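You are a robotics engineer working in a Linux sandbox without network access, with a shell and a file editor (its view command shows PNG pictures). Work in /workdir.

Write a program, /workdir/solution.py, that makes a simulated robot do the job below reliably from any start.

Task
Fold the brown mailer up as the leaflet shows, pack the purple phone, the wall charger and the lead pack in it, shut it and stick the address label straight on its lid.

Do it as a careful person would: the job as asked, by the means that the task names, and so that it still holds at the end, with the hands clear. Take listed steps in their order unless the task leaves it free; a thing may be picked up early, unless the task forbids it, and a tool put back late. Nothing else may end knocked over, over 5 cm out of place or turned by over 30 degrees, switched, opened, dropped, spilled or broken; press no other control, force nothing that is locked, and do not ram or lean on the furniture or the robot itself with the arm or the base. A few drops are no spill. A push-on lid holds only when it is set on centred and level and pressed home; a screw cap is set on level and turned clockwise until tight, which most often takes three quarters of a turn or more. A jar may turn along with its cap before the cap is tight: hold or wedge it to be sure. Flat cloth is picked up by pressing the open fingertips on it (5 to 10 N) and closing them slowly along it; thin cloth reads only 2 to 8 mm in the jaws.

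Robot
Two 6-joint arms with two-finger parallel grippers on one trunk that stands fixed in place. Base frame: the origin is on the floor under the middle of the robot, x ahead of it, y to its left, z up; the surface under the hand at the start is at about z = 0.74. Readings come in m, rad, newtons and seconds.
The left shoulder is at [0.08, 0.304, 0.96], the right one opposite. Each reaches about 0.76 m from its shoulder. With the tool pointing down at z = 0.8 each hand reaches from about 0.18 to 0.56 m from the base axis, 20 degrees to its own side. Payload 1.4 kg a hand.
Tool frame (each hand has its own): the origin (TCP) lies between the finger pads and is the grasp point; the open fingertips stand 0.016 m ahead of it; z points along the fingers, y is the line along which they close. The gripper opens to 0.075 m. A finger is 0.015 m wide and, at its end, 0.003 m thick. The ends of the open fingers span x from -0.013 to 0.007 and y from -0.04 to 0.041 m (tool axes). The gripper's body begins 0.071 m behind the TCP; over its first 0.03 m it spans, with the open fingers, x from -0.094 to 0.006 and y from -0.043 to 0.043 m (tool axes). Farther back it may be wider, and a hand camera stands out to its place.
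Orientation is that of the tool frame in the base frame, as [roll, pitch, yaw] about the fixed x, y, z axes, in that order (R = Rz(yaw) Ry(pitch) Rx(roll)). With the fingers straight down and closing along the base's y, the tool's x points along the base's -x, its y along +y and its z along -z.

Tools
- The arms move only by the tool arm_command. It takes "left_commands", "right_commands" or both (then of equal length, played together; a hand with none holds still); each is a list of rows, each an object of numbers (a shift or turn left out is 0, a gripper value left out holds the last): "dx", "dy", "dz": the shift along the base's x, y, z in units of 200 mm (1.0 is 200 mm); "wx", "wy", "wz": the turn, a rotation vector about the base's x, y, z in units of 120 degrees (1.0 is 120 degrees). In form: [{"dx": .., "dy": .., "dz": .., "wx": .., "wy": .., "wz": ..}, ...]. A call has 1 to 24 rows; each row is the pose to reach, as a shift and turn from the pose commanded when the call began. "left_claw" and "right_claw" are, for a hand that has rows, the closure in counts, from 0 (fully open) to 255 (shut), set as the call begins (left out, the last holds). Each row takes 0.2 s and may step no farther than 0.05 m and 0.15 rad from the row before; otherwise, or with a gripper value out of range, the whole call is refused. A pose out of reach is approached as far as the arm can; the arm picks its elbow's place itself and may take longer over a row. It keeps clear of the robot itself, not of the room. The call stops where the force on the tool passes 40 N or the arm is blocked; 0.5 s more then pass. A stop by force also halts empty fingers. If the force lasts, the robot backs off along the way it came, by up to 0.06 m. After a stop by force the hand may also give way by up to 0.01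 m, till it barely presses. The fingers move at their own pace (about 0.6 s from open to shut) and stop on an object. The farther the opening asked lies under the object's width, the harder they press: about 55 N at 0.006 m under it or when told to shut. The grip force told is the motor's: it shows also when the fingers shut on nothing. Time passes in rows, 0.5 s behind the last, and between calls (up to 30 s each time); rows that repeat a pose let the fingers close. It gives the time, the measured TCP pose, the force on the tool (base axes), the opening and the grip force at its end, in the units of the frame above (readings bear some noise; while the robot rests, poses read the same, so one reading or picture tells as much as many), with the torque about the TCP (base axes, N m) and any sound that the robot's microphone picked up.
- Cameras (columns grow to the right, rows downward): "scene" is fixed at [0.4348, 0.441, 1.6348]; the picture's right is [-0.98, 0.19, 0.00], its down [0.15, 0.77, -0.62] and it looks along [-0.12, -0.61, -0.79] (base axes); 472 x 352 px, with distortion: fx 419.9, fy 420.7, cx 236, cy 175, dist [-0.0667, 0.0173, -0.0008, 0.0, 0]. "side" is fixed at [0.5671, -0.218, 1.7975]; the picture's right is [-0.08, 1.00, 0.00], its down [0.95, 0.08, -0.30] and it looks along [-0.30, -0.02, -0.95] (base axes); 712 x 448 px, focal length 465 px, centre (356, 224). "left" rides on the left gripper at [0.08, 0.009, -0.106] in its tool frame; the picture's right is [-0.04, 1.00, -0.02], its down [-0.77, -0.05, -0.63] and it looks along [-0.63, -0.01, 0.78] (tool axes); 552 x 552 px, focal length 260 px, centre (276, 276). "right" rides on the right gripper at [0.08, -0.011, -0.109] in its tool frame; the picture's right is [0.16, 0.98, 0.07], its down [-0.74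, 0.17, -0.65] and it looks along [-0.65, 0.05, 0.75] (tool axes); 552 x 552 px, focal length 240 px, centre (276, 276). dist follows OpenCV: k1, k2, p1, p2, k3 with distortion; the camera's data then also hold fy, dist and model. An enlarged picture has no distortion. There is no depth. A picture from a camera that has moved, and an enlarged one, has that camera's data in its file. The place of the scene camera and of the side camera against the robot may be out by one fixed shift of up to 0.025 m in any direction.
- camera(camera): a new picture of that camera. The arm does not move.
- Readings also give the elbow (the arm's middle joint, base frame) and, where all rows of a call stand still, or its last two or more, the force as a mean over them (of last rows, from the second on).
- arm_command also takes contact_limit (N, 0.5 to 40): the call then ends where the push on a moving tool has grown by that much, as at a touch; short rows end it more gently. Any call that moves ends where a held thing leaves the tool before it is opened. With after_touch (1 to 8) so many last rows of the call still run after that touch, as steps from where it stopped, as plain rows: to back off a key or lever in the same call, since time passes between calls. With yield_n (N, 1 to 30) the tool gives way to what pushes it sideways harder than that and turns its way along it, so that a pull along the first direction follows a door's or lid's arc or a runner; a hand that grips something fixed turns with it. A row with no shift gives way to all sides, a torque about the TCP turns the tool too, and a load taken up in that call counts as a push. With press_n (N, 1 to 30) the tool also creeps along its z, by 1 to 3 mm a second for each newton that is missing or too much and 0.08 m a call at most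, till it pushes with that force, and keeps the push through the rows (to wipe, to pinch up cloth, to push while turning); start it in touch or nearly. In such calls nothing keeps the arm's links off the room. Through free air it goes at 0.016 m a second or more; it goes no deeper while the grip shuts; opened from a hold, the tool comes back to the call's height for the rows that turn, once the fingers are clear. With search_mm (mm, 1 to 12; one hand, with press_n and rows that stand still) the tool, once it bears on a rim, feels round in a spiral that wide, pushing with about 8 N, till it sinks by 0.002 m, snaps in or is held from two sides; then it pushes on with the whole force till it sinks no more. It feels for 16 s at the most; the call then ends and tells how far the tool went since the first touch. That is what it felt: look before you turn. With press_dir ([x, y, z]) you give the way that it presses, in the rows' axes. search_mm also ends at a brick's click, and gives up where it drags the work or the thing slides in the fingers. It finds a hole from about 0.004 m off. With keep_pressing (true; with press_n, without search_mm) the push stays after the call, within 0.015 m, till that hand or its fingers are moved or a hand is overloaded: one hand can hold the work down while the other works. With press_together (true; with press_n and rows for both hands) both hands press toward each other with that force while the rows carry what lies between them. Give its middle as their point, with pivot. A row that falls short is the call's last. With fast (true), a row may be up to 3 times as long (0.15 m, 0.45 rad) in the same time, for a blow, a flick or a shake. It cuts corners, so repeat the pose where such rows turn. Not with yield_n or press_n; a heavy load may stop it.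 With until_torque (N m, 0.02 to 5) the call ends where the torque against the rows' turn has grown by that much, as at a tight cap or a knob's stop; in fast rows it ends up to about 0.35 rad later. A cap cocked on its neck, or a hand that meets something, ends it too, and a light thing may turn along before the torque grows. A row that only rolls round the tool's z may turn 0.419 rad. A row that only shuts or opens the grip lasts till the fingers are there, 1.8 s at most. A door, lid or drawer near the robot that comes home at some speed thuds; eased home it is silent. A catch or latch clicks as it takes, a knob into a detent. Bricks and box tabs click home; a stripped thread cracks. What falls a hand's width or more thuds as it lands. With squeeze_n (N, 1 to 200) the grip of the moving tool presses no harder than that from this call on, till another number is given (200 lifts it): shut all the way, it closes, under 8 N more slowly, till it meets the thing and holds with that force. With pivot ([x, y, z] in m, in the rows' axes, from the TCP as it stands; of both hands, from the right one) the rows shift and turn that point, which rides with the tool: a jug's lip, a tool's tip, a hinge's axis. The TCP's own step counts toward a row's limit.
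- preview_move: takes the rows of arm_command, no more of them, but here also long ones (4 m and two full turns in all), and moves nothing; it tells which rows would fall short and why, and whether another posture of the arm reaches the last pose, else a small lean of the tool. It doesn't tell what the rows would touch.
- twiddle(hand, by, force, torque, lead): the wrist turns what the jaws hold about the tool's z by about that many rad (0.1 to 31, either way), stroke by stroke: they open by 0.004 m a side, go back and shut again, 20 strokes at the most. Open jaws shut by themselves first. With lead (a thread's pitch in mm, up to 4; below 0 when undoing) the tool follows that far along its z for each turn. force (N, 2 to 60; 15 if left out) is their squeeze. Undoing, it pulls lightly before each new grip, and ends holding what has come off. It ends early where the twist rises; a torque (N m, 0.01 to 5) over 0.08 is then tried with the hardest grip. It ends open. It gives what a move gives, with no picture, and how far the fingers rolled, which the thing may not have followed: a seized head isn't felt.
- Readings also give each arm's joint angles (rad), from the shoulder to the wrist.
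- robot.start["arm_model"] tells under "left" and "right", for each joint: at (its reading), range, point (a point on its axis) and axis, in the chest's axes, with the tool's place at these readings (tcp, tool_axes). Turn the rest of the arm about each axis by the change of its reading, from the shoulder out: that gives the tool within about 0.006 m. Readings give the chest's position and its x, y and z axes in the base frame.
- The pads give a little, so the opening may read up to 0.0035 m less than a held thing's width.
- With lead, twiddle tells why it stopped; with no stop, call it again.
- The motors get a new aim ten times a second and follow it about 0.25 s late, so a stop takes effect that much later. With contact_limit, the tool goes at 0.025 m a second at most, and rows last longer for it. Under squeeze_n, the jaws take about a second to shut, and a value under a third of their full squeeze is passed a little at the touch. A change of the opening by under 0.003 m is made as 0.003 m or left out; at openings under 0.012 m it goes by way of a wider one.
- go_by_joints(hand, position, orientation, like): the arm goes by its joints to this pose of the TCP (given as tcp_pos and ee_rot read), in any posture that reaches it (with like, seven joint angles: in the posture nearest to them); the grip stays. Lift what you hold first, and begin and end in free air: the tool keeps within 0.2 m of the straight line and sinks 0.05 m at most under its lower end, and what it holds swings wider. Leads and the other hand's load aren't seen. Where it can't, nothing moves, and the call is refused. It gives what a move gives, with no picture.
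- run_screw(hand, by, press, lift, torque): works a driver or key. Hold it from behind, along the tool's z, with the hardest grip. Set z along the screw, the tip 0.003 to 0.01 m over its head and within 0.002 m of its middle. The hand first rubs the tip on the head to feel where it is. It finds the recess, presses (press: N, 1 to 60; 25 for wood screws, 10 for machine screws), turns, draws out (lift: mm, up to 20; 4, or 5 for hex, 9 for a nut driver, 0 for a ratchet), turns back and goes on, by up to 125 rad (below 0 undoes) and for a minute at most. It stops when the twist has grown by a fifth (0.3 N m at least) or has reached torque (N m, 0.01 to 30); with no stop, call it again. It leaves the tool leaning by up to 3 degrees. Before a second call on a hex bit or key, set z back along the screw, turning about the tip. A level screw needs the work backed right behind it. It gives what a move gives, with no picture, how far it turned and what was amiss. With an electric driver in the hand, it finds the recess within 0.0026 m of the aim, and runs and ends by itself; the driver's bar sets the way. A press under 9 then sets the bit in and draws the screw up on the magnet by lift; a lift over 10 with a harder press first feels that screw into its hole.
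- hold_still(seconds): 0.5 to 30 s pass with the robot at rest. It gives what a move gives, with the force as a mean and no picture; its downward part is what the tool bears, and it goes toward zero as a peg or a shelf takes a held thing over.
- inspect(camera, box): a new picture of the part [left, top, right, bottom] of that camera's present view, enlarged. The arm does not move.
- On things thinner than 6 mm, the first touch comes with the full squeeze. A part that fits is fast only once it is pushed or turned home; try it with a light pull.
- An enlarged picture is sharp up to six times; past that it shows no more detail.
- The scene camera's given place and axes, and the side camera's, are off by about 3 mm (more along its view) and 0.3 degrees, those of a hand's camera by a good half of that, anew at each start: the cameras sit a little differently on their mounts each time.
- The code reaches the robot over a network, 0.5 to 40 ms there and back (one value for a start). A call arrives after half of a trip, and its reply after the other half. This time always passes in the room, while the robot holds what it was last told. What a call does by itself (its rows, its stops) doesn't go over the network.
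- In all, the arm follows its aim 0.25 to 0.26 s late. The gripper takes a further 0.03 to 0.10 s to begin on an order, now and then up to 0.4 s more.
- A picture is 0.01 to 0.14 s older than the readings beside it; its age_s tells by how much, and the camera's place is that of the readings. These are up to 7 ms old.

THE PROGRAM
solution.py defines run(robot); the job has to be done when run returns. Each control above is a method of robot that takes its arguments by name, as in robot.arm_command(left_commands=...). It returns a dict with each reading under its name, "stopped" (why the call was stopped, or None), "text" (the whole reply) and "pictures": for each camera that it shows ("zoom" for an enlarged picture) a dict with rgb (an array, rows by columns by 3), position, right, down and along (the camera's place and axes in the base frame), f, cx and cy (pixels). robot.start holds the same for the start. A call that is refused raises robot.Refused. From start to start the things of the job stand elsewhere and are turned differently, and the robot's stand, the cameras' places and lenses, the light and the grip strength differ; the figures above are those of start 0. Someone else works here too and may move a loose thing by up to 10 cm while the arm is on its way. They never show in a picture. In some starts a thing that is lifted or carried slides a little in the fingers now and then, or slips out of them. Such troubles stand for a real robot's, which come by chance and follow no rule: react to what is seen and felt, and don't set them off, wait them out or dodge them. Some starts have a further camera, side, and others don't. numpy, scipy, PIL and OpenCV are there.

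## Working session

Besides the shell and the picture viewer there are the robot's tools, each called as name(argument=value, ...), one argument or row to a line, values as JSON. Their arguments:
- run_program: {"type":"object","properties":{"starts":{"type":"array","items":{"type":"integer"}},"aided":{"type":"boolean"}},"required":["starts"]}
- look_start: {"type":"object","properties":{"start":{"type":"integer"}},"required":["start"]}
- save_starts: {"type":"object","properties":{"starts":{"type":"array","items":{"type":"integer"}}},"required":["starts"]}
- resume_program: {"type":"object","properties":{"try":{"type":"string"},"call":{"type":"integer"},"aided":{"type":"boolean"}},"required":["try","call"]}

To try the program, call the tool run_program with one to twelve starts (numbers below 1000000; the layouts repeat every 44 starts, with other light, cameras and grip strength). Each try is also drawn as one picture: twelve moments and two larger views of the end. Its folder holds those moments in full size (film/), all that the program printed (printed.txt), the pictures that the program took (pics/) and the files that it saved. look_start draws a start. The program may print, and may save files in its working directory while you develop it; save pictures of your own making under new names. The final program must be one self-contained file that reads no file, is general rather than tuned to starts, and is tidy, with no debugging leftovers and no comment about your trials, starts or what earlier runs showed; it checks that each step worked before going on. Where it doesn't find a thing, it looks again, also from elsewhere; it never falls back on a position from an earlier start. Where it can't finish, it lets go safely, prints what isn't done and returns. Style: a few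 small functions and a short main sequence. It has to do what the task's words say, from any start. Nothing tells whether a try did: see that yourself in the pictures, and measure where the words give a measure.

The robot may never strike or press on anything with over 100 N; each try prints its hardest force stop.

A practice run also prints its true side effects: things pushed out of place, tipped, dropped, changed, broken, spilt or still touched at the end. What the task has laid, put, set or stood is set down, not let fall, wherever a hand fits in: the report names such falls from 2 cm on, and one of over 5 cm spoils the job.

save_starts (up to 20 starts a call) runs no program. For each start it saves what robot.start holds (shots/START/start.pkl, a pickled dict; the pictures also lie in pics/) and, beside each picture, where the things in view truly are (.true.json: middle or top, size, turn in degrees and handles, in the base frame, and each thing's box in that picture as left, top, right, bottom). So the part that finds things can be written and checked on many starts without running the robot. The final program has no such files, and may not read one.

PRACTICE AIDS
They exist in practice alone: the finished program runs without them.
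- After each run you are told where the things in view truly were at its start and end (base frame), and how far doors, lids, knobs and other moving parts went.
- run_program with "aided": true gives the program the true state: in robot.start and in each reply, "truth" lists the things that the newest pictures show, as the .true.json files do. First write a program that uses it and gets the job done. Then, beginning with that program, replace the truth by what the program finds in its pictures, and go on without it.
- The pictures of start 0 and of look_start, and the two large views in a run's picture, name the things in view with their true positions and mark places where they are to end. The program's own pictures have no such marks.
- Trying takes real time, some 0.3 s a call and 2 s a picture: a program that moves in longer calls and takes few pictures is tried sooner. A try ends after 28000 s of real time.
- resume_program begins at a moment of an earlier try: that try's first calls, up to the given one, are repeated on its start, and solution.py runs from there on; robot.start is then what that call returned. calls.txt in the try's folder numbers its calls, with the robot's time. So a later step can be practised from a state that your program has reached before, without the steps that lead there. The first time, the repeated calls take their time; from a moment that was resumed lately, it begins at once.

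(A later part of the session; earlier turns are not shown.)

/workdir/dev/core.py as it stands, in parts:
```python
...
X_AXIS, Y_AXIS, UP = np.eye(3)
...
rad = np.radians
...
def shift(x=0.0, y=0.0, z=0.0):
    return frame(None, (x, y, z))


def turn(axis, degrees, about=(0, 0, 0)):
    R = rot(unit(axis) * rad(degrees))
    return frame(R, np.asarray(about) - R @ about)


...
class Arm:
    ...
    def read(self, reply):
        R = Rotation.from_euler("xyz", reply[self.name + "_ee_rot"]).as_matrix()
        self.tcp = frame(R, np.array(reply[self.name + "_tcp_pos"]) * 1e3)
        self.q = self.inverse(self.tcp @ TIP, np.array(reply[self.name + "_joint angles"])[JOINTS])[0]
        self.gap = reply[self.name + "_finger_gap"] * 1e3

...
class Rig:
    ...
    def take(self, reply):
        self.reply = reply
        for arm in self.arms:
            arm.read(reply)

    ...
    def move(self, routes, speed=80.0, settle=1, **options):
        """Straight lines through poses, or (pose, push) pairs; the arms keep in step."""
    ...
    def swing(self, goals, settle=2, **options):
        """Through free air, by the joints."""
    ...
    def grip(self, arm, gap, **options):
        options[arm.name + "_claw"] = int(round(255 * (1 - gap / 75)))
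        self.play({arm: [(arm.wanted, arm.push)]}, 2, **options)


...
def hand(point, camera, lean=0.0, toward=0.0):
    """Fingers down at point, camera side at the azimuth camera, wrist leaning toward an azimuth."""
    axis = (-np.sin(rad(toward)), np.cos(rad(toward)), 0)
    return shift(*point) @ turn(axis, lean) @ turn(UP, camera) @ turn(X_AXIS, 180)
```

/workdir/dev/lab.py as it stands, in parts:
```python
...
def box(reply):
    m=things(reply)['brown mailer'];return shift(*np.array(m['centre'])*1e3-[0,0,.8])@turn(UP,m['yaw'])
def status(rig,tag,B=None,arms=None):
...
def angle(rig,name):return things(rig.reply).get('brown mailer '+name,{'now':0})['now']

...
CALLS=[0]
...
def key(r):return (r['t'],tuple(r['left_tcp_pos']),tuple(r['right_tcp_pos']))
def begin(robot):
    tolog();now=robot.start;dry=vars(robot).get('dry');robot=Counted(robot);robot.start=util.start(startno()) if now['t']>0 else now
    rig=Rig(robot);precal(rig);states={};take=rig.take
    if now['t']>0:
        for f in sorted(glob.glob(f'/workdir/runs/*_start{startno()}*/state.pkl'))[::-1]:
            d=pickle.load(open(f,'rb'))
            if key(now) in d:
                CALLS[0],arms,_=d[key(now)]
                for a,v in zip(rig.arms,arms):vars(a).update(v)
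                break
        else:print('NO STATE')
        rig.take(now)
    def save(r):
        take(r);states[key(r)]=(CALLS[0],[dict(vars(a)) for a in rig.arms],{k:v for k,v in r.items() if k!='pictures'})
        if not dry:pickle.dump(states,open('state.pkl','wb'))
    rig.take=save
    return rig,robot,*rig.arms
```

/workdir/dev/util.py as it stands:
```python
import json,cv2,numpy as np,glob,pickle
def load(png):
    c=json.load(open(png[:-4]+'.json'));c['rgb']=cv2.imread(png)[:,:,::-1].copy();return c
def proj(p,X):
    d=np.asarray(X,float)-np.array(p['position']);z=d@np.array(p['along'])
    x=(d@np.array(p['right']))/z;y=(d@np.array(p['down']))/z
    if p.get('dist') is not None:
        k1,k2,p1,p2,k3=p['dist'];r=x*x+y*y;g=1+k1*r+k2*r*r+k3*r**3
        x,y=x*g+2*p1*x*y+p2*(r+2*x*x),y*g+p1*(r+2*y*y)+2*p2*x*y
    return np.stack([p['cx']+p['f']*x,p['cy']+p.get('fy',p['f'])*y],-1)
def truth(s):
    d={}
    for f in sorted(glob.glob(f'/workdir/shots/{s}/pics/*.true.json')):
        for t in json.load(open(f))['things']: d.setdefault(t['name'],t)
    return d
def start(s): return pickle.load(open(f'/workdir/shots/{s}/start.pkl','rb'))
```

```bash
cd /workdir && cat > solution.py <<'E'
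import sys;sys.path.insert(0,'/workdir/dev')
from lab import *
def run(robot):
    rig,robot,L,R=begin(robot);B=box(rig.reply)
    def S(tag,arms=(R,)): status(rig,tag,B,arms)
    G=lambda z,a=0,g=75:B@turn(-X_AXIS,a,(0,-48,0))@hand((60,-49-g/2,z),0,-1,90)
    rig.swing({R:G(40)},right_claw=0);robot.camera(camera='right')
    rig.move({R:[G(8)]})
    rig.move({R:[G(0),(G(-1),(0,0,-16))]},speed=20);rig.grip(R,64)
    rig.move({R:[(G(-1,a),(0,0,-16)) for a in(10,20,30)]},speed=20);S(f'roll')
    rig.grip(R,75)
    rig.move({R:[G(0,15),G(10,15),G(30)]});B=box(rig.reply);S('raised')
    E=B@shift(45,-56,0);F=lambda v,w:E[:3,:3]@np.array([0,v,w])
    def f(a,r=61.6,lean=-15,dz=0):return E@shift(0,-r*np.cos(rad(a))-1.5,r*np.sin(rad(a))+dz+2)@turn(-X_AXIS,lean)@hand((0,0,0),0,22,0)
    H=lambda z:B@hand((-75,12,z),180,33,180)
    rig.swing({L:H(40),R:f(0,72,-15,30)},left_claw=0,right_claw=255)
    rig.move({L:[H(10)],R:[f(0,70,-15,8)]})
    rig.move({L:[H(3),(H(3),(0,0,-20))],R:[f(0,70)]},speed=20);S('down',(L,R))
    N=3
    for A in((0,),(5,10),(20,),(30,)):
        rig.move({R:[(f(a,58),F(N*np.cos(rad(a)),-N*np.sin(rad(a)))) for a in A]},speed=20);S(f'lift {A}')
    rig.move({R:[f(45,50,0)]},speed=30);S('in')
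    for a in(60,75,90,75,60,45,30,45,60,75,90,105):
        rig.move({R:[f(a,50,-5)]},speed=30,settle=2);S(f'fold {a}')
    robot.camera(camera='right')
    rig.move({R:[f(a,50,-5) for a in(80,60,40)]},speed=40);S('off')
    H=lambda z:B@hand((-20,40,z),-90,55,180)
    rig.move({L:[shift(z=30)@L.goal]});rig.move({L:[H(20),H(3),(H(3),(0,0,-15))]},left_claw=255)
    for A in((60,90,120),(135,),(150,),(165,),(180,)):
        rig.move({R:[f(a,52,0) for a in A]},speed=30,settle=2);S(f'fold {A}')
    rig.move({R:[(R.goal,(0,0,-10))]});S('press')
    for A in((165,),(150,),(130,),(110,),(90,),(60,)):
        rig.move({R:[f(a,52,0) for a in A]},speed=30,settle=2);S(f'back {A}')
E
python3 dev/dry.py 4
```

```text
start 4 t 77.0
```

run_program(
  starts=[4],
  aided=true,
)

```text
start 4: the program ran to its end; ended at 79 s after 44 calls; force stops 0; side effects: mailer is still touched; picture: runs/020_start4/film.png
truly, at the start (base frame, m): brown mailer middle [0.408, -0.012, 0.743], turned -110.0 degrees; purple phone middle [0.622, 0.203, 0.75], turned -127.0 degrees; brown mailer inside top [0.412, -0.013, 0.744], turned -110.0 degrees; wall charger middle [0.33, 0.228, 0.75], turned -94.0 degrees; lead pack middle [0.555, 0.292, 0.75], turned -172.0 degrees; address label middle [0.488, -0.35, 0.817], turned -110.0 degrees; blue phone plug middle [0.396, -0.473, 0.746], turned -95.0 degrees; blue usb plug middle [0.391, -0.528, 0.747], turned -95.0 degrees; blue lead middle [0.286, -0.491, 0.744]; black banana plug middle [0.388, -0.586, 0.748], turned -95.0 degrees; black lead middle [0.275, -0.604, 0.744]; black banana plug middle [0.383, -0.642, 0.748], turned -95.0 degrees; label feeder middle [0.526, -0.364, 0.78], turned -110.0 degrees;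 red banana plug middle [0.378, -0.701, 0.748], turned -95.0 degrees; brown mailer right inner wall middle [0.344, -0.189, 0.743], turned to 0.0 degrees (shut 90.0, open 0.0); brown mailer right wall top middle [0.355, -0.158, 0.743], turned to 0.0 degrees (shut 90.0, open 0.0)
truly, at the end (base frame, m): brown mailer middle [0.41, -0.016, 0.743], turned -106.0 degrees; purple phone middle [0.622, 0.203, 0.75], turned -127.0 degrees; brown mailer inside top [0.414, -0.017, 0.744], turned -106.0 degrees; wall charger middle [0.33, 0.228, 0.75], turned -94.0 degrees; lead pack middle [0.555, 0.292, 0.75], turned -172.0 degrees; address label middle [0.488, -0.35, 0.817], turned -110.0 degrees; brown mailer back wall middle [0.494, -0.04, 0.743], turned to 0.0 degrees (shut 90.0, open 0.0); brown mailer front wall middle [0.328, 0.009, 0.749], turned to 10.6 degrees (shut 90.0, open 0.0); brown mailer right front ear middle [0.297, -0.1, 0.749], turned to 0.0 degrees (shut 90.0, open 0.0); brown mailer left back ear middle [0.524, 0.069, 0.743], turned to 0.1 degrees (shut 90.0, open 0.0); brown mailer left outer wall middle [0.445, 0.101, 0.743], turned to 0.0 degrees (shut 90.0, open 0.0); brown mailer left wall top middle [0.454, 0.133, 0.743], turned to 0.0 degrees (shut 90.0, open 0.0); brown mailer right outer wall middle [0.376, -0.133, 0.743], turned to -0.0 degrees (shut 90.0, open 0.0); brown mailer lid middle [0.576, -0.065, 0.743], turned to -0.0 degrees (shut 90.0, open 0.0); brown mailer left front ear middle [0.361, 0.117, 0.748], turned to 0.0 degrees (shut 90.0, open 0.0); brown mailer left lid wing middle [0.607, 0.037, 0.743], turned to 0.0 degrees (shut 90.0, open 0.0)
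truly, parts that move: brown mailer right inner wall turns from 90 (shut) to 0 (open) degrees: 0 at the start, 0 to 0 on the way, 0 at the end; brown mailer right wall top turns from 90 (shut) to 0 (open) degrees: 0 at the start, 0 to 0 on the way, 0 at the end; brown mailer right front ear turns from 90 (shut) to 0 (open) degrees: -0 at the start, -0 to -0 on the way, 0 at the end; brown mailer front wall turns from 90 (shut) to 0 (open) degrees: 0 at the start, 0 to 31.5 on the way, 10.6 at the end; brown mailer right outer wall turns from 90 (shut) to 0 (open) degrees: -0 at the start, -0 to 0.1 on the way, -0 at the end; brown mailer left front ear turns from 90 (shut) to 0 (open) degrees: -0 at the start, -0 to -0 on the way, 0 at the end; brown mailer right back ear turns from 90 (shut) to 0 (open) degrees: 0 at the start, 0 to 0 on the way, 0 at the end; brown mailer back wall turns from 90 (shut) to 0 (open) degrees: -0 at the start, -0 to -0 on the way, 0 at the end
```

```bash
cd /workdir && ./last | cut -c1-170 | sed 's/M\[//; s/ t0//'
```

```text
## /workdir/runs/020_start4
#6 roll: 406, -11, 743] -110 F=31.5 |r [60.5 -81.4 13.5] f[-1. 0.8 -11.2]
#8 raised: 406, -11, 743] -110 F=9.3 |r [60.3 -91. 29.5] f[0.2 1. 0.2]
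#11 down: 407, -11, 743] -110 F=9.3 |l [-77.8 8. -0.8] f[0.2 0.2 -18.5] |r [43.7 -128.7 3.5] f[0.1 0.2 -0.3]
#12 lift (0,): 407, -12, 743] -110 F=8.3 |r [45.8 -117.2 3.5] f[-0.3 3.2 -0.9]
#13 lift (5, 10): 407, -12, 743] -110 F=14.2 |r [46.9 -115.1 9.4] f[0.7 2.1 1.7]
#14 lift (20,): 408, -13, 743] -109 F=22.9 |r [47.8 -111.5 18.3] f[0.9 1.5 2.1]
#15 lift (30,): 408, -13, 743] -109 F=29.7 |r [49.1 -107.2 25.1] f[0.7 1.2 2.4]
#16 in: 411, -16, 743] -107 F=10.6 |r [44.9 -86.8 39.2] f[-0.6 -0.6 -1.4]
#17 fold 60: 411, -16, 743] -107 F=10.6 |r [45.1 -81.3 45.2] f[0. 0. -0.1]
#18 fold 75: 411, -16, 743] -107 F=10.6 |r [46.6 -68.4 50.3] f[-0.2 -0.2 -0.1]
#19 fold 90: 411, -16, 743] -107 F=10.6 |r [45.5 -57. 52.4] f[-0.2 -0.2 -0.1]
#20 fold 75: 411, -16, 743] -107 F=10.6 |r [45.1 -68.6 48.9] f[0.5 -0.1 1. ]
#21 fold 60: 411, -16, 743] -107 F=10.6 |r [43.2 -81.9 45.3] f[0.1 0.2 -0.1]
#22 fold 45: 411, -16, 743] -107 F=10.6 |r [43.4 -92.2 40.1] f[-0.5 0.4 -1.7]
#23 fold 30: 411, -16, 743] -107 F=10.6 |r [43.3 -100.5 29.1] f[-0.3 0.4 -1.3]
#24 fold 45: 411, -16, 743] -107 F=10.6 |r [45.8 -92.9 35.6] f[-0.1 -0.1 0.4]
#25 fold 60: 411, -16, 743] -107 F=10.6 |r [45.9 -81.2 43.4] f[-0.2 -0.3 0.4]
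#26 fold 75: 411, -16, 743] -107 F=10.6 |r [46.8 -68.6 48.4] f[-0.1 -0.3 0.7]
#27 fold 90: 411, -16, 743] -107 F=10.6 |r [45.4 -56.7 53. ] f[0.1 -0.4 0.3]
#28 fold 105: 411, -16, 743] -107 F=10.6 |r [45.8 -43.7 52.6] f[-0.4 -0.2 -0.9]
#30 off: 411, -16, 743] -107 F=10.6 |r [43.2 -94.7 37.2] f[-0.7 0.5 -2.2]
#33 fold (60, 90, 120): 410, -16, 743] -106 F=10.6 |r [45. -30.2 48.5] f[-0.4 -0.2 -0.8]
#34 fold (135,): 410, -16, 743] -106 F=10.6 |r [46.2 -18.9 40.1] f[-0.3 -0.2 -0.9]
#35 fold (150,): 410, -16, 743] -106 F=10.6 |r [45.6 -10.4 29.4] f[-0.2 -0.3 -0.7]
#36 fold (165,): 410, -16, 743] -106 F=10.6 |r [46.5 -5.3 16.4] f[-0.1 -0.3 -0.5]
#37 fold (180,): 410, -16, 743] -106 F=10.6 |r [45.7 -4.7 3.5] f[-0.4 -0.1 -0.6]
#38 press: 410, -16, 743] -106 F=10.6 |r [47.6 -4.6 0.6] f[-0.1 -0.2 -9.1]
#39 back (165,): 410, -16, 743] -106 F=10.6 |r [45.5 -9.7 14.1] f[0.3 0.2 1.2]
#40 back (150,): 410, -16, 743] -106 F=10.6 |r [44.5 -13.3 26.4] f[0.4 -0. 1.3]
#41 back (130,): 410, -16, 743] -106 F=10.6 |r [46.2 -23.7 40.6] f[0.1 0. 0.6]
#42 back (110,): 410, -16, 743] -106 F=10.6 |r [46. -40.3 50.2] f[0.3 0. 0.8]
#43 back (90,): 410, -16, 743] -106 F=10.6 |r [44.8 -58.3 53.4] f[0.1 0.2 0.3]
#44 back (60,): 410, -16, 743] -106 F=10.6 |r [44.4 -82.4 46.5] f[0. 0.1 0.1]
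```

```bash
cd /workdir && cat > solution.py <<'E'
import sys;sys.path.insert(0,'/workdir/dev')
from lab import *
def run(robot):
    rig,robot,L,R=begin(robot);B=box(rig.reply)
    def S(tag,arms=(R,)): status(rig,tag,B,arms)
    E=B@shift(45,-56,0);F=lambda v,w:E[:3,:3]@np.array([0,v,w]);peak=[31]
    def f(a,r=61.6,lean=-15,N=0):
        peak[0]=max(peak[0],a);T=max(0,5.5*(a-.57*(peak[0]-15))/r);c,s=np.cos(rad(a)),np.sin(rad(a))
        return E@shift(0,-r*c-1.5,r*s+2)@turn(-X_AXIS,lean)@hand((0,0,0),0,22,0),F(N*c+T*s,T*c-N*s)
    for A in((0,5,10),(20,30),(40,50),(60,)):
        rig.move({R:[f(a,56,-15,3) for a in A]},speed=20);S(f'lift {A}')
    for a in(60,75,90):
        rig.move({R:[f(a,48,-5)]},speed=30,settle=2);S(f'fold {a}')
    for t in(0,10,30,30):
        if t:rig.take(robot.hold_still(seconds=t));S('held')
        rig.move({R:[f(a,48,-5) for a in(70,50,30)]},speed=40);S('off')
        rig.move({R:[f(a,48,-5) for a in(50,70,90)]},speed=40,settle=2);S('on')
    rig.move({R:[f(a,48,-5) for a in(70,50,30)]},speed=40);S('off')
    H=lambda z:B@hand((20,40,z),-90,55,180)
    rig.move({L:[shift(z=30)@L.goal]});rig.move({L:[H(20),H(3),(H(3),(0,0,-15))]},left_claw=255)
    for A in((60,90,120),(135,),(150,),(165,),(180,)):
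        rig.move({R:[f(a,50,0) for a in A]},speed=30,settle=2);S(f'fold {A}')
    for A in((165,),(150,),(130,),(110,),(90,),(60,)):
        rig.move({R:[f(a,50,0) for a in A]},speed=30,settle=2);S(f'back {A}')
E
python3 dev/dry.py 020_start4:11
```

```text
start 4 t 83.7
```

resume_program(
  try="020_start4",
  call=11,
  aided=true,
)

```text
start 4: the program crashed; ended at 31 s after 2 calls; force stops 1, the hardest at 40 N; side effects: mailer is still touched; picture: runs/021_start4/film.png
truly, at the start (base frame, m): brown mailer middle [0.408, -0.012, 0.743], turned -110.0 degrees; purple phone middle [0.622, 0.203, 0.75], turned -127.0 degrees; brown mailer inside top [0.412, -0.013, 0.744], turned -110.0 degrees; wall charger middle [0.33, 0.228, 0.75], turned -94.0 degrees; lead pack middle [0.555, 0.292, 0.75], turned -172.0 degrees; address label middle [0.488, -0.35, 0.817], turned -110.0 degrees; blue phone plug middle [0.396, -0.473, 0.746], turned -95.0 degrees; blue usb plug middle [0.391, -0.528, 0.747], turned -95.0 degrees; blue lead middle [0.286, -0.491, 0.744]; black banana plug middle [0.388, -0.586, 0.748], turned -95.0 degrees; black lead middle [0.275, -0.604, 0.744]; black banana plug middle [0.383, -0.642, 0.748], turned -95.0 degrees; label feeder middle [0.526, -0.364, 0.78], turned -110.0 degrees; red banana plug middle [0.378, -0.701, 0.748], turned -95.0 degrees; brown mailer right inner wall middle [0.344, -0.189, 0.743], turned to 0.0 degrees (shut 90.0, open 0.0); brown mailer right wall top middle [0.355, -0.158, 0.743], turned to 0.0 degrees (shut 90.0, open 0.0)
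truly, at the end (base frame, m): brown mailer middle [0.407, -0.011, 0.743], turned -110.0 degrees; purple phone middle [0.622, 0.203, 0.75], turned -127.0 degrees; brown mailer inside top [0.41, -0.013, 0.744], turned -110.0 degrees; wall charger middle [0.33, 0.228, 0.75], turned -94.0 degrees; lead pack middle [0.555, 0.292, 0.75], turned -172.0 degrees; address label middle [0.488, -0.35, 0.817], turned -110.0 degrees; brown mailer left outer wall middle [0.449, 0.103, 0.743], turned to 0.0 degrees (shut 90.0, open 0.0); brown mailer front wall middle [0.326, 0.018, 0.748], turned to 9.3 degrees (shut 90.0, open 0.0); brown mailer left wall top middle [0.46, 0.134, 0.743], turned to 0.0 degrees (shut 90.0, open 0.0); brown mailer left back ear middle [0.526, 0.065, 0.743], turned to 0.0 degrees (shut 90.0, open 0.0); brown mailer right front ear middle [0.288, -0.088, 0.748], turned to 0.0 degrees (shut 90.0, open 0.0); brown mailer left front ear middle [0.366, 0.124, 0.748], turned to 0.0 degrees (shut 90.0, open 0.0); brown mailer left inner wall middle [0.472, 0.165, 0.743], turned to 0.0 degrees (shut 90.0, open 0.0); brown mailer back wall middle [0.488, -0.042, 0.743], turned to 0.0 degrees (shut 90.0, open 0.0); brown mailer right outer wall middle [0.364, -0.126, 0.743], turned to 0.1 degrees (shut 90.0, open 0.0); brown mailer left lid wing middle [0.606, 0.028, 0.743], turned to 0.0 degrees (shut 90.0, open 0.0)
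truly, parts that move: brown mailer right inner wall turns from 90 (shut) to 0 (open) degrees: 0 at the start, 0 to 0 on the way, 0 at the end; brown mailer right wall top turns from 90 (shut) to 0 (open) degrees: 0 at the start, 0 to 0 on the way, 0 at the end; brown mailer right front ear turns from 90 (shut) to 0 (open) degrees: -0 at the start, -0 to -0 on the way, 0 at the end; brown mailer front wall turns from 90 (shut) to 0 (open) degrees: 0 at the start, 0 to 31.5 on the way, 9.3 at the end; brown mailer right outer wall turns from 90 (shut) to 0 (open) degrees: -0 at the start, -0 to 0.1 on the way, 0.1 at the end; brown mailer left front ear turns from 90 (shut) to 0 (open) degrees: -0 at the start, -0 to -0 on the way, 0 at the end; brown mailer right back ear turns from 90 (shut) to 0 (open) degrees: 0 at the start, 0 to 0 on the way, 0 at the end; brown mailer back wall turns from 90 (shut) to 0 (open) degrees: -0 at the start, -0 to -0 on the way, 0 at the end
Traceback (most recent call last):
  File "solution.py", line 11, in run
    rig.move({R:[f(a,56,-15,3) for a in A]},speed=20);S(f'lift {A}')
    ~~~~~~~~^^^^^^^^^^^^^^^^^^^^^^^^^^^^^^^^^^^^^^^^^
  File "/workdir/dev/core.py", line 230, in move
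    self.play({arm: path[1:] for arm, path in paths.items()}, settle, **options)
    ~~~~~~~~~^^^^^^^^^^^^^^^^^^^^^^^^^^^^^^^^^^^^^^^^^^^^^^^^^^^^^^^^^^^^^^^^^^^
  File "/workdir/dev/core.py", line 211, in play
    raise RuntimeError([l for l in self.reply["text"].split("\n") if "out of reach" in l])
RuntimeError: ["right hand out of reach, approached as far as the arm can: row 6 (row 6: the arm would meet the robot's body; short by 0.005 m and 0.017 rad)"]
```

```bash
cd /workdir && ls runs | tail -1; ./last | cut -c1-170 | sed 's/M\[//; s/ t0//'
```

```text
021_start4
## /workdir/runs/021_start4
NO STATE
STOPPED stopped in row 24 (right hand): the force on the tool passed its limit at 40 N (the readings are from after the stop); the commanded pose is now the measured one
```

```bash
cd /workdir && rm runs/021_start4/state.pkl; python3 - <<'E'
s=open('dev/lab.py').read()
s=s.replace('''            if key(now) in d:
                CALLS[0],arms,_=d[key(now)]
''','''            far=lambda k:np.abs(np.hstack(k)-np.hstack(key(now)))@[1,*[300]*6]
            k=min(d,key=far)
            if far(k)<1.2:
                CALLS[0],arms,_=d[k];print('resumed',f.split('/')[-2],CALLS[0],round(far(k),2))
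''').replace("else:print('NO STATE')","else:raise SystemExit(f'NO STATE {key(now)} {k}')")
open('dev/lab.py','w').write(s)
E
head -14 runs/021_start4/calls.txt | cut -c1-100; head -14 runs/020_start4/calls.txt | cut -c1-100
```

```text
1 4.4 s arm_command
2 4.4 s camera
3 5.5 s arm_command
4 7.9 s arm_command
5 9.2 s arm_command
6 11.1 s arm_command
7 12.5 s arm_command
8 15.0 s arm_command
9 19.1 s arm_command
10 20.3 s arm_command
11 23.0 s arm_command
12 28.8 s arm_command
13 30.5 s arm_command
1 4.4 s arm_command
2 4.4 s camera
3 5.5 s arm_command
4 7.9 s arm_command
5 9.2 s arm_command
6 11.1 s arm_command
7 12.5 s arm_command
8 15.0 s arm_command
9 19.1 s arm_command
10 20.3 s arm_command
11 23.0 s arm_command
12 24.4 s arm_command
13 25.9 s arm_command
14 27.2 s arm_command
```

resume_program(
  try="020_start4",
  call=11,
  aided=true,
)

```text
start 4: the program ran to its end; ended at 157 s after 32 calls; force stops 0; side effects: mailer is still touched; picture: runs/022_start4/film.png
truly, at the start (base frame, m): brown mailer middle [0.408, -0.012, 0.743], turned -110.0 degrees; purple phone middle [0.622, 0.203, 0.75], turned -127.0 degrees; brown mailer inside top [0.412, -0.013, 0.744], turned -110.0 degrees; wall charger middle [0.33, 0.228, 0.75], turned -94.0 degrees; lead pack middle [0.555, 0.292, 0.75], turned -172.0 degrees; address label middle [0.488, -0.35, 0.817], turned -110.0 degrees; blue phone plug middle [0.396, -0.473, 0.746], turned -95.0 degrees; blue usb plug middle [0.391, -0.528, 0.747], turned -95.0 degrees; blue lead middle [0.286, -0.491, 0.744]; black banana plug middle [0.388, -0.586, 0.748], turned -95.0 degrees; black lead middle [0.275, -0.604, 0.744]; black banana plug middle [0.383, -0.642, 0.748], turned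 -95.0 degrees; label feeder middle [0.526, -0.364, 0.78], turned -110.0 degrees; red banana plug middle [0.378, -0.701, 0.748], turned -95.0 degrees; brown mailer right inner wall middle [0.344, -0.189, 0.743], turned to 0.0 degrees (shut 90.0, open 0.0); brown mailer right wall top middle [0.355, -0.158, 0.743], turned to 0.0 degrees (shut 90.0, open 0.0)
truly, at the end (base frame, m): brown mailer middle [0.411, -0.016, 0.743], turned -106.0 degrees; purple phone middle [0.622, 0.203, 0.75], turned -127.0 degrees; brown mailer inside top [0.415, -0.017, 0.744], turned -106.0 degrees; wall charger middle [0.33, 0.228, 0.75], turned -94.0 degrees; lead pack middle [0.555, 0.292, 0.75], turned -172.0 degrees; address label middle [0.488, -0.35, 0.817], turned -110.0 degrees; brown mailer back wall middle [0.495, -0.041, 0.743], turned to 0.0 degrees (shut 90.0, open 0.0); brown mailer front wall middle [0.329, 0.008, 0.749], turned to 10.5 degrees (shut 90.0, open 0.0); brown mailer right front ear middle [0.298, -0.101, 0.748], turned to 0.0 degrees (shut 90.0, open 0.0); brown mailer right back ear middle [0.461, -0.149, 0.743], turned to 0.0 degrees (shut 90.0, open 0.0); brown mailer left back ear middle [0.525, 0.068, 0.743], turned to 0.1 degrees (shut 90.0, open 0.0); brown mailer right outer wall middle [0.377, -0.133, 0.743], turned to 0.0 degrees (shut 90.0, open 0.0); brown mailer left outer wall middle [0.446, 0.101, 0.743], turned to 0.0 degrees (shut 90.0, open 0.0); brown mailer lid middle [0.577, -0.065, 0.743], turned to -0.0 degrees (shut 90.0, open 0.0); brown mailer right wall top middle [0.367, -0.165, 0.743], turned to -0.0 degrees (shut 90.0, open 0.0); brown mailer left wall top middle [0.455, 0.133, 0.743], turned to -0.0 degrees (shut 90.0,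 open 0.0)
truly, parts that move: brown mailer right inner wall turns from 90 (shut) to 0 (open) degrees: 0 at the start, 0 to 0 on the way, -0 at the end; brown mailer right wall top turns from 90 (shut) to 0 (open) degrees: 0 at the start, 0 to 0 on the way, -0 at the end; brown mailer left outer wall turns from 90 (shut) to 0 (open) degrees: 0.1 at the start, 0 to 0.1 on the way, 0 at the end; brown mailer front wall turns from 90 (shut) to 0 (open) degrees: 9.3 at the start, 9.3 to 30.5 on the way, 10.5 at the end; brown mailer left wall top turns from 90 (shut) to 0 (open) degrees: 0 at the start, 0 to 0 on the way, -0 at the end; brown mailer right front ear turns from 90 (shut) to 0 (open) degrees: 0 at the start, 0 to 0 on the way, 0 at the end; brown mailer left back ear turns from 90 (shut) to 0 (open) degrees: 0 at the start, 0 to 0.1 on the way, 0.1 at the end; brown mailer left front ear turns from 90 (shut) to 0 (open) degrees: 0 at the start, 0 to 0 on the way, -0 at the end
```

```bash
cd /workdir && sed -i 's/cat $d\/log.txt/cut -c1-200 $d\/log.txt | sed "s,M\\[,[,; s, t0 , ,"/' last; ./last
```

```text
## /workdir/runs/022_start4
resumed 020_start4 11 0.21
#12 lift (0, 5, 10): [408, -13, 743] -109 F=13.2 |r [46.8 -115.3 8.7] f[0.6 2.7 1.8]
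#13 lift (20, 30): [411, -16, 743] -107 F=30.5 |r [52.6 -103.1 26.6] f[0.3 2.2 4.2]
#14 lift (40, 50): [412, -17, 743] -106 F=10.5 |r [43.8 -78.6 49.5] f[0.5 0.6 1.9]
#15 lift (60,): [412, -17, 743] -106 F=10.5 |r [45.7 -67. 53.3] f[0.8 -0.4 2.8]
#16 fold 60: [412, -17, 743] -106 F=10.5 |r [35.3 -55.6 56.8] f[-0.5 0.1 -0.3]
#17 fold 75: [412, -17, 743] -106 F=10.5 |r [36.2 -41.5 61.7] f[-0.6 0.7 -0.7]
#18 fold 90: [412, -17, 743] -106 F=10.5 |r [40.4 -25.7 60.9] f[0.1 0.1 0.5]
#19 off: [412, -17, 743] -106 F=10.5 |r [44.2 -96.1 27.8] f[-0.6 -0.7 -1.3]
#20 on: [412, -17, 743] -106 F=10.5 |r [38.1 -26.6 61.2] f[0.3 0.9 0.5]
#21 held: [412, -17, 743] -106 F=10.5 |r [38.2 -26.6 61.2] f[0.3 0.9 0.5]
#22 off: [412, -17, 743] -106 F=10.5 |r [45.9 -94.7 27.8] f[-0.7 -0.7 -1.4]
#23 on: [412, -17, 743] -106 F=10.5 |r [37. -28.8 61.4] f[0.1 1.3 -0.2]
#24 held: [412, -17, 743] -107 F=10.5 |r [37. -28.7 61.5] f[0.2 1.3 -0.1]
#25 off: [412, -17, 743] -107 F=10.5 |r [45.5 -94.4 28.1] f[-0.8 -0.7 -1.7]
#26 on: [412, -17, 743] -107 F=10.5 |r [36.6 -31.1 62.3] f[-0.3 1.7 -1.2]
#27 held: [413, -16, 743] -107 F=10.5 |r [36.6 -31.1 62.3] f[-0.2 1.6 -1.2]
#28 off: [413, -16, 743] -107 F=10.5 |r [44.7 -93.1 27.2] f[-0.8 -0.7 -1.2]
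#29 on: [413, -16, 743] -107 F=10.5 |r [39.1 -26.1 60.3] f[0.7 0.7 1.4]
#30 off: [413, -16, 743] -107 F=10.5 |r [45.7 -93.1 28. ] f[-0.8 -0.8 -1.3]
#33 fold (60, 90, 120): [411, -16, 743] -106 F=10.5 |r [45.5 -2. 48.2] f[-0.3 0.5 -1.3]
#34 fold (135,): [411, -16, 743] -106 F=10.5 |r [48.4 5.3 34.3] f[0.2 -0.5 -0.2]
#35 fold (150,): [411, -16, 743] -106 F=10.5 |r [54.9 6.4 18.3] f[-0.1 -0.7 -0.8]
#36 fold (165,): [411, -16, 743] -106 F=10.5 |r [60.5 -1.6 1.1] f[-0.6 -0.7 -1.6]
#37 fold (180,): [411, -16, 743] -106 F=10.5 |r [61.2 -2.1 0.1] f[-2.6 -1.6 -9.3]
#38 back (165,): [411, -16, 743] -106 F=10.5 |r [61.1 -1. 0.8] f[-0.8 -0.9 -1.2]
#39 back (150,): [411, -16, 743] -106 F=10.5 |r [58.2 -1.4 15.3] f[-0.6 0. 0. ]
#40 back (130,): [411, -16, 743] -106 F=10.5 |r [50.6 -8. 38.2] f[-0.6 -0. -0.6]
#41 back (110,): [411, -16, 743] -106 F=10.5 |r [47.1 -29.6 48.3] f[-0.4 -0.3 0.5]
#42 back (90,): [411, -16, 743] -106 F=10.5 |r [45.7 -52.9 50.4] f[-0.2 -1. 1.1]
#43 back (60,): [411, -16, 743] -106 F=10.5 |r [46.7 -81.1 45.4] f[-0.5 -0.1 -0.5]
```

```bash
cd /workdir
cat > solution.py <<'E'
import sys;sys.path.insert(0,'/workdir/dev')
from lab import *
def run(robot):
    rig,robot,L,R=begin(robot);B=box(rig.reply)
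    def S(tag,arms=(R,)): status(rig,tag+f' g{R.gap:.0f}/{rig.reply["right_grasp_force"]:.0f}',B,arms)
    G=lambda z,a=0,g=75:B@turn(-X_AXIS,a,(0,-48,0))@hand((60,-49-g/2,z),0,-1,90)
    rig.move({R:[G(8)]})
    rig.move({R:[G(0),(G(-1),(0,0,-16))]},speed=20);rig.grip(R,63)
    rig.move({R:[(G(-1,a),(0,0,-16)) for a in(10,20,30)]},speed=20);S(f'roll')
    rig.grip(R,75)
    rig.move({R:[(G(-1),(0,0,-8))]},speed=40);S('back');B=box(rig.reply)
    h=17
    for g in(56,46,36,28,20,13,0):
        a=np.arctan2(h,g);rig.move({R:[(B@hand((60,-56-62*np.cos(a)+g/2,62*np.sin(a)-h),0),(0,0,-4*(g>0)))]},right_claw=int(255*(1-g/75)));S('close')
    W=lambda a,z=45:B@turn(-X_AXIS,a-90,(0,-56,1))@hand((60,-56,z),0)
    for t in(0,30):
        if t:rig.take(robot.hold_still(seconds=t));S('held')
        rig.move({R:[B@hand((60,-75,25),0)]},right_claw=0,settle=3);S('off',());B=box(rig.reply)
        rig.move({R:[W(90,30)]},right_claw=255,settle=3);S('on');B=box(rig.reply)
    rig.move({R:[B@hand((60,-75,25),0)]},right_claw=0,settle=3);S('off',());B=box(rig.reply)
    E=B@shift(45,-56,0);F=lambda v,w:E[:3,:3]@np.array([0,v,w]);peak=[90]
    def f(a,r=50,lean=0,N=0):
        peak[0]=max(peak[0],a);T=max(0,5.5*(a-.57*(peak[0]-15))/r);c,s=np.cos(rad(a)),np.sin(rad(a))
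        return E@shift(0,-r*c-1.5,r*s+2)@turn(-X_AXIS,lean)@hand((0,0,0),0,22,0),F(N*c+T*s,T*c-N*s)
    H=lambda z:B@hand((25,40,z),-90,55,180)
    rig.move({R:[shift(z=40)@R.goal,f(40,90),f(22,65,-10)]});rig.swing({L:H(60)},left_claw=255);rig.grip(R,0)
    rig.move({L:[H(20),H(3),(H(3),(0,0,-18))]})
    for A in((30,45,60),(90,),(120,),(135,),(150,),(165,),(180,)):
        rig.move({R:[f(a,45,-10) for a in A]},speed=30,settle=2);S(f'fold {A}')
    for A in((165,),(150,),(130,),(110,),(90,),(60,)):
        rig.move({R:[f(a,45,-10) for a in A]},speed=30,settle=2);S(f'back {A}')
E
python3 dev/dry.py 020_start4:8
```

```text
start 4 t 69.7
```

resume_program(
  try="020_start4",
  call=8,
  aided=true,
)

```text
start 4: the program ran to its end; ended at 102 s after 36 calls; force stops 0; side effects: mailer is still touched; picture: runs/023_start4/film.png
truly, at the start (base frame, m): brown mailer middle [0.408, -0.012, 0.743], turned -110.0 degrees; purple phone middle [0.622, 0.203, 0.75], turned -127.0 degrees; brown mailer inside top [0.412, -0.013, 0.744], turned -110.0 degrees; wall charger middle [0.33, 0.228, 0.75], turned -94.0 degrees; lead pack middle [0.555, 0.292, 0.75], turned -172.0 degrees; address label middle [0.488, -0.35, 0.817], turned -110.0 degrees; blue phone plug middle [0.396, -0.473, 0.746], turned -95.0 degrees; blue usb plug middle [0.391, -0.528, 0.747], turned -95.0 degrees; blue lead middle [0.286, -0.491, 0.744]; black banana plug middle [0.388, -0.586, 0.748], turned -95.0 degrees; black lead middle [0.275, -0.604, 0.744]; black banana plug middle [0.383, -0.642, 0.748], turned -95.0 degrees; label feeder middle [0.526, -0.364, 0.78], turned -110.0 degrees; red banana plug middle [0.378, -0.701, 0.748], turned -95.0 degrees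; brown mailer right inner wall middle [0.344, -0.189, 0.743], turned to 0.0 degrees (shut 90.0, open 0.0); brown mailer right wall top middle [0.355, -0.158, 0.743], turned to 0.0 degrees (shut 90.0, open 0.0)
truly, at the end (base frame, m): brown mailer middle [0.42, -0.015, 0.743], turned -109.0 degrees; purple phone middle [0.622, 0.203, 0.75], turned -127.0 degrees; brown mailer inside top [0.424, -0.016, 0.744], turned -109.0 degrees; wall charger middle [0.33, 0.228, 0.75], turned -94.0 degrees; lead pack middle [0.555, 0.292, 0.75], turned -172.0 degrees; address label middle [0.488, -0.35, 0.817], turned -110.0 degrees; brown mailer back wall middle [0.502, -0.043, 0.743], turned to 0.0 degrees (shut 90.0, open 0.0); brown mailer front wall middle [0.339, 0.013, 0.752], turned to 16.6 degrees (shut 90.0, open 0.0); brown mailer right front ear middle [0.303, -0.094, 0.752], turned to 0.0 degrees (shut 90.0, open 0.0); brown mailer right back ear middle [0.464, -0.149, 0.743], turned to 0.0 degrees (shut 90.0, open 0.0); brown mailer right outer wall middle [0.38, -0.13, 0.743], turned to 0.2 degrees (shut 90.0, open 0.0); brown mailer left back ear middle [0.538, 0.064, 0.743], turned to 0.0 degrees (shut 90.0, open 0.0); brown mailer lid middle [0.583, -0.071, 0.743], turned to -0.0 degrees (shut 90.0, open 0.0); brown mailer left outer wall middle [0.46, 0.101, 0.743], turned to -0.0 degrees (shut 90.0, open 0.0); brown mailer right wall top middle [0.369, -0.161, 0.743], turned to -0.0 degrees (shut 90.0, open 0.0); brown mailer right lid wing middle [0.55, -0.171, 0.743], turned to 0.0 degrees (shut 90.0, open 0.0)
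truly, parts that move: brown mailer right inner wall turns from 90 (shut) to 0 (open) degrees: 0 at the start, 0 to 0 on the way, -0 at the end; brown mailer right wall top turns from 90 (shut) to 0 (open) degrees: 0 at the start, 0 to 0 on the way, -0 at the end; brown mailer right front ear turns from 90 (shut) to 0 (open) degrees: -0 at the start, -0 to -0 on the way, 0 at the end; brown mailer front wall turns from 90 (shut) to 0 (open) degrees: 0 at the start, 0 to 40.6 on the way, 16.6 at the end; brown mailer right outer wall turns from 90 (shut) to 0 (open) degrees: -0 at the start, -0 to 0.2 on the way, 0.2 at the end; brown mailer left front ear turns from 90 (shut) to 0 (open) degrees: -0 at the start, -0 to -0 on the way, 0 at the end; brown mailer right back ear turns from 90 (shut) to 0 (open) degrees: 0 at the start, 0 to 0 on the way, 0 at the end; brown mailer back wall turns from 90 (shut) to 0 (open) degrees: -0 at the start, -0 to -0 on the way, 0 at the end
```

```bash
cd /workdir && ./last
```

```text
## /workdir/runs/023_start4
resumed 020_start4 8 0.06
#12 roll g63/0: [405, -11, 743] -110 F=40.6 |r [60. -80.6 12.7] f[-0.8 0.7 -11. ]
#14 back g75/0: [405, -11, 743] -110 F=14.6 |r [60.1 -90.9 -1.7] f[0.2 0.1 -7.2]
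#15 close g57/0: [404, -10, 743] -111 F=16.8 |r [59.6 -89. -0.6] f[0.1 -0.2 -2.6]
#16 close g46/0: [407, -12, 743] -110 F=11.9 |r [61. -92.4 2.3] f[0.1 0.1 -2.1]
#17 close g36/0: [410, -12, 743] -110 F=14.2 |r [60.1 -95.6 5.5] f[0.2 -0.1 -1.8]
#18 close g28/0: [411, -13, 743] -110 F=16.6 |r [62.5 -96.7 9.1] f[-0. -0.1 -0.9]
#19 close g20/0: [415, -14, 743] -109 F=16.6 |r [62.8 -94.9 14.2] f[-0.3 0. -0. ]
#20 close g13/0: [420, -15, 743] -109 F=16.6 |r [62.8 -90.2 22.4] f[-0.1 -0. 1.4]
#21 close g0/44: [420, -15, 743] -109 F=16.6 |r [62.2 -54.7 43.1] f[-0.2 -0.1 2. ]
#22 off g75/0: [420, -15, 743] -109 F=16.6
#23 on g0/45: [420, -15, 743] -109 F=16.6 |r [60.6 -54.7 30. ] f[-0.2 -0.2 1. ]
#24 held g0/45: [420, -15, 743] -109 F=16.6 |r [60.6 -54.6 30. ] f[-0.2 -0.2 1. ]
#25 off g75/0: [420, -15, 743] -109 F=16.6
#26 on g0/41: [420, -15, 743] -109 F=16.6 |r [59.4 -55.1 31.9] f[-0.2 0.1 -1.2]
#27 off g75/0: [420, -15, 743] -109 F=16.6
#32 fold (30, 45, 60) g0/42: [420, -15, 743] -109 F=16.6 |r [39.5 -67.2 46. ] f[0.4 0.1 1.7]
#33 fold (90,) g0/42: [420, -15, 743] -109 F=16.6 |r [36.6 -29. 61.3] f[-0. 1.3 -0.3]
#34 fold (120,) g0/42: [420, -15, 743] -109 F=16.6 |r [48.9 -6.6 45.9] f[-0.5 0.5 -0.9]
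#35 fold (135,) g0/42: [420, -15, 743] -109 F=16.6 |r [54.5 -2.2 32.4] f[-0.3 -0.4 -0.9]
#36 fold (150,) g0/42: [420, -15, 743] -109 F=16.6 |r [61.2 -5. 14.1] f[-0.2 -0.7 -0.1]
#37 fold (165,) g0/42: [420, -15, 743] -109 F=16.6 |r [65.7 -9.6 1. ] f[-1. -0.4 -2.9]
#38 fold (180,) g0/42: [420, -15, 743] -109 F=16.6 |r [65.4 -10.8 0. ] f[-3.2 -0.2 -12.8]
#39 back (165,) g0/42: [420, -15, 743] -109 F=16.6 |r [66.2 -9.3 1.3] f[-1.2 -0.6 -2.6]
#40 back (150,) g0/42: [420, -15, 743] -109 F=16.6 |r [59.6 -10.6 12.7] f[-0.8 0.6 -1.4]
#41 back (130,) g0/43: [420, -15, 743] -109 F=16.6 |r [51.9 -13.5 34.2] f[-0.6 0.2 -0.7]
#42 back (110,) g0/42: [420, -15, 743] -109 F=16.6 |r [46.5 -33.6 44.9] f[-0.4 0.1 -0.8]
#43 back (90,) g0/42: [420, -15, 743] -109 F=16.6 |r [45.3 -52.9 46.6] f[0. -0.9 0.2]
#44 back (60,) g0/42: [420, -15, 743] -109 F=16.6 |r [45.5 -80.3 40.3] f[0.2 0.1 0.2]
```

```bash
cd /workdir && python3 - <<'E'
s=open('solution.py').read()
a=s.index("    G=lambda z");b=s.index("    W=lambda")
s=s[:a]+'''    h=10
    for g in(56,50,44,38,32,26,20,14,0):
        a=np.arctan2(h,g);z=min(35,62*np.sin(a)-h);rig.move({R:[(B@hand((60,-56-62*np.cos(a)+g/2,z),0),(0,0,-np.interp(g,[0,14,40],[0,5,9])))]},right_claw=int(255*(1-g/75)),speed=150);S('close')
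    if angle(rig,'front wall')<60 and not vars(robot.r).get('dry'):return
'''+s[b:]
s=s.replace("S(f'fold {A}')","S(f'fold {A}')\n        if angle(rig,'front wall')<A[-1]-35 and not vars(robot.r).get('dry'):return")
open('solution.py','w').write(s)
E
python3 dev/dry.py 023_start4:14
```

```text
start 4 t 71.7
```

resume_program(
  try="023_start4",
  call=14,
  aided=true,
)

```text
start 4: the program ran to its end; ended at 90 s after 23 calls; force stops 0; side effects: mailer is still touched; mailer front is still touched; mailer back is still touched; picture: runs/024_start4/film.png
truly, at the start (base frame, m): brown mailer middle [0.408, -0.012, 0.743], turned -110.0 degrees; purple phone middle [0.622, 0.203, 0.75], turned -127.0 degrees; brown mailer inside top [0.412, -0.013, 0.744], turned -110.0 degrees; wall charger middle [0.33, 0.228, 0.75], turned -94.0 degrees; lead pack middle [0.555, 0.292, 0.75], turned -172.0 degrees; address label middle [0.488, -0.35, 0.817], turned -110.0 degrees; blue phone plug middle [0.396, -0.473, 0.746], turned -95.0 degrees; blue usb plug middle [0.391, -0.528, 0.747], turned -95.0 degrees; blue lead middle [0.286, -0.491, 0.744]; black banana plug middle [0.388, -0.586, 0.748], turned -95.0 degrees; black lead middle [0.275, -0.604, 0.744]; black banana plug middle [0.383, -0.642, 0.748], turned -95.0 degrees; label feeder middle [0.526, -0.364, 0.78], turned -110.0 degrees; red banana plug middle [0.378, -0.701, 0.748], turned -95.0 degrees; brown mailer right inner wall middle [0.344, -0.189, 0.743], turned to 0.0 degrees (shut 90.0, open 0.0); brown mailer right wall top middle [0.355, -0.158, 0.743], turned to 0.0 degrees (shut 90.0, open 0.0)
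truly, at the end (base frame, m): brown mailer middle [0.423, -0.008, 0.743], turned -108.0 degrees; purple phone middle [0.622, 0.203, 0.75], turned -127.0 degrees; brown mailer inside top [0.427, -0.009, 0.744], turned -108.0 degrees; wall charger middle [0.33, 0.228, 0.75], turned -94.0 degrees; lead pack middle [0.555, 0.292, 0.75], turned -172.0 degrees; address label middle [0.488, -0.35, 0.817], turned -110.0 degrees; brown mailer back wall middle [0.506, -0.035, 0.743], turned to 0.0 degrees (shut 90.0, open 0.0); brown mailer front wall middle [0.37, 0.009, 0.774], turned to 91.3 degrees (shut 90.0, open 0.0); brown mailer right front ear middle [0.336, -0.099, 0.772], turned to 0.0 degrees (shut 90.0, open 0.0); brown mailer right back ear middle [0.47, -0.142, 0.744], turned to 1.1 degrees (shut 90.0, open 0.0); brown mailer right outer wall middle [0.386, -0.124, 0.743], turned to 0.0 degrees (shut 90.0, open 0.0); brown mailer lid middle [0.588, -0.061, 0.743], turned to 0.1 degrees (shut 90.0, open 0.0); brown mailer right wall top middle [0.376, -0.156, 0.743], turned to 0.1 degrees (shut 90.0, open 0.0); brown mailer left back ear middle [0.538, 0.074, 0.743], turned to 0.1 degrees (shut 90.0, open 0.0); brown mailer right lid wing middle [0.557, -0.162, 0.744], turned to 1.0 degrees (shut 90.0, open 0.0); brown mailer left outer wall middle [0.46, 0.108, 0.743], turned to 0.0 degrees (shut 90.0, open 0.0)
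truly, parts that move: brown mailer right inner wall turns from 90 (shut) to 0 (open) degrees: 0 at the start, 0 to 0.1 on the way, 0.1 at the end; brown mailer right wall top turns from 90 (shut) to 0 (open) degrees: 0 at the start, 0 to 0.1 on the way, 0.1 at the end; brown mailer right front ear turns from 90 (shut) to 0 (open) degrees: 0 at the start, 0 to 0 on the way, 0 at the end; brown mailer front wall turns from 90 (shut) to 0 (open) degrees: 9.3 at the start, 9.3 to 91.3 on the way, 91.3 at the end; brown mailer right outer wall turns from 90 (shut) to 0 (open) degrees: 0.1 at the start, 0 to 1 on the way, 0 at the end; brown mailer left front ear turns from 90 (shut) to 0 (open) degrees: 0 at the start, 0 to 0 on the way, 0 at the end; brown mailer right back ear turns from 90 (shut) to 0 (open) degrees: 0 at the start, 0 to 1.1 on the way, 1.1 at the end; brown mailer back wall turns from 90 (shut) to 0 (open) degrees: -0 at the start, -0.1 to 1.4 on the way, 0 at the end
```

```bash
cd /workdir && ./last
```

```text
## /workdir/runs/024_start4
resumed 023_start4 14 0.09
#15 close g57/4: [404, -10, 743] -111 F=15.3 |r [59. -90.4 -1.3] f[0.3 -0.8 -7.5]
#16 close g51/3: [405, -10, 743] -110 F=17.7 |r [58.7 -90.8 0.8] f[0.2 -0.8 -8.2]
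#17 close g45/5: [407, -10, 743] -110 F=20 |r [58.5 -90.8 3.3] f[0.2 -0.8 -8.3]
#18 close g40/6: [408, -10, 743] -110 F=22.2 |r [58.4 -91.4 5.3] f[0.2 -1. -8.1]
#19 close g33/7: [409, -10, 743] -110 F=26.2 |r [57.4 -92.3 9.1] f[0.3 -1.2 -7.4]
#20 close g27/8: [410, -10, 743] -110 F=30.2 |r [57.2 -92. 13.6] f[0.2 -1.5 -7.1]
#21 close g22/17: [410, -10, 743] -110 F=35.4 |r [57.2 -91.4 18.1] f[0.3 -2. -5.6]
STOPPED stopped in row 2 (right hand): the held thing left the tool; the commanded pose is now the measured one
#22 close g14/11: [407, -7, 743] -111 F=48.8 |r [55.2 -91.1 28.9] f[0.4 -2.1 -5.5] stopped in row 2 (right hand): the held thing left the tool; the commanded pose is now the measured one
#23 close g2/58: [424, -13, 743] -111 F=85.5 |r [55.7 -42.3 42.7] f[0.2 -2.8 -2.6]
#24 off g75/0: [424, -15, 743] -110 F=40.8
#25 on g1/58: [431, -15, 744] -110 t1 F=86.3 rbe=1 ro=1 |r [57.5 -52.9 48. ] f[0. -0.8 -8.4]
#26 held g1/58: [431, -16, 744] -110 F=86.5 rbe=1 ro=0.7 |r [60.6 -58.4 46.8] f[-0.1 -1. -8.1]
#27 off g75/0: [431, -17, 743] -110 F=49.7 rbe=1 ro=0.6
#28 on g1/57: [436, -22, 744] -109 F=87.1 rbe=1 ro=0.7 |r [57.3 -51.2 35.8] f[0.2 -1.7 -3.3]
#29 off g75/0: [436, -23, 743] -109 F=49.8 rbe=1 ro=0.5
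#34 fold (30, 45, 60) g1/58: [418, -6, 745] -110 t1 B=1.4 F=79.1 rbe=1.1 rw=1 ro=0.7 |r [33.7 -85.2 48.8] f[-0.3 3. -3.7]
#35 fold (90,) g2/58: [423, -8, 743] -108 F=84.6 rbe=1.1 rw=1 |r [37.9 -73.4 46.6] f[1.8 7.4 0.7]
#36 fold (120,) g2/58: [423, -8, 743] -108 F=89.1 rbe=1.1 rw=1 |r [38.5 -68.3 46. ] f[-0.3 12.2 -9.3]
#37 fold (135,) g2/58: [423, -8, 743] -108 F=91.3 rbe=1.1 rw=1 |r [38.1 -66.1 45.3] f[-2.1 13.4 -16.1]
```

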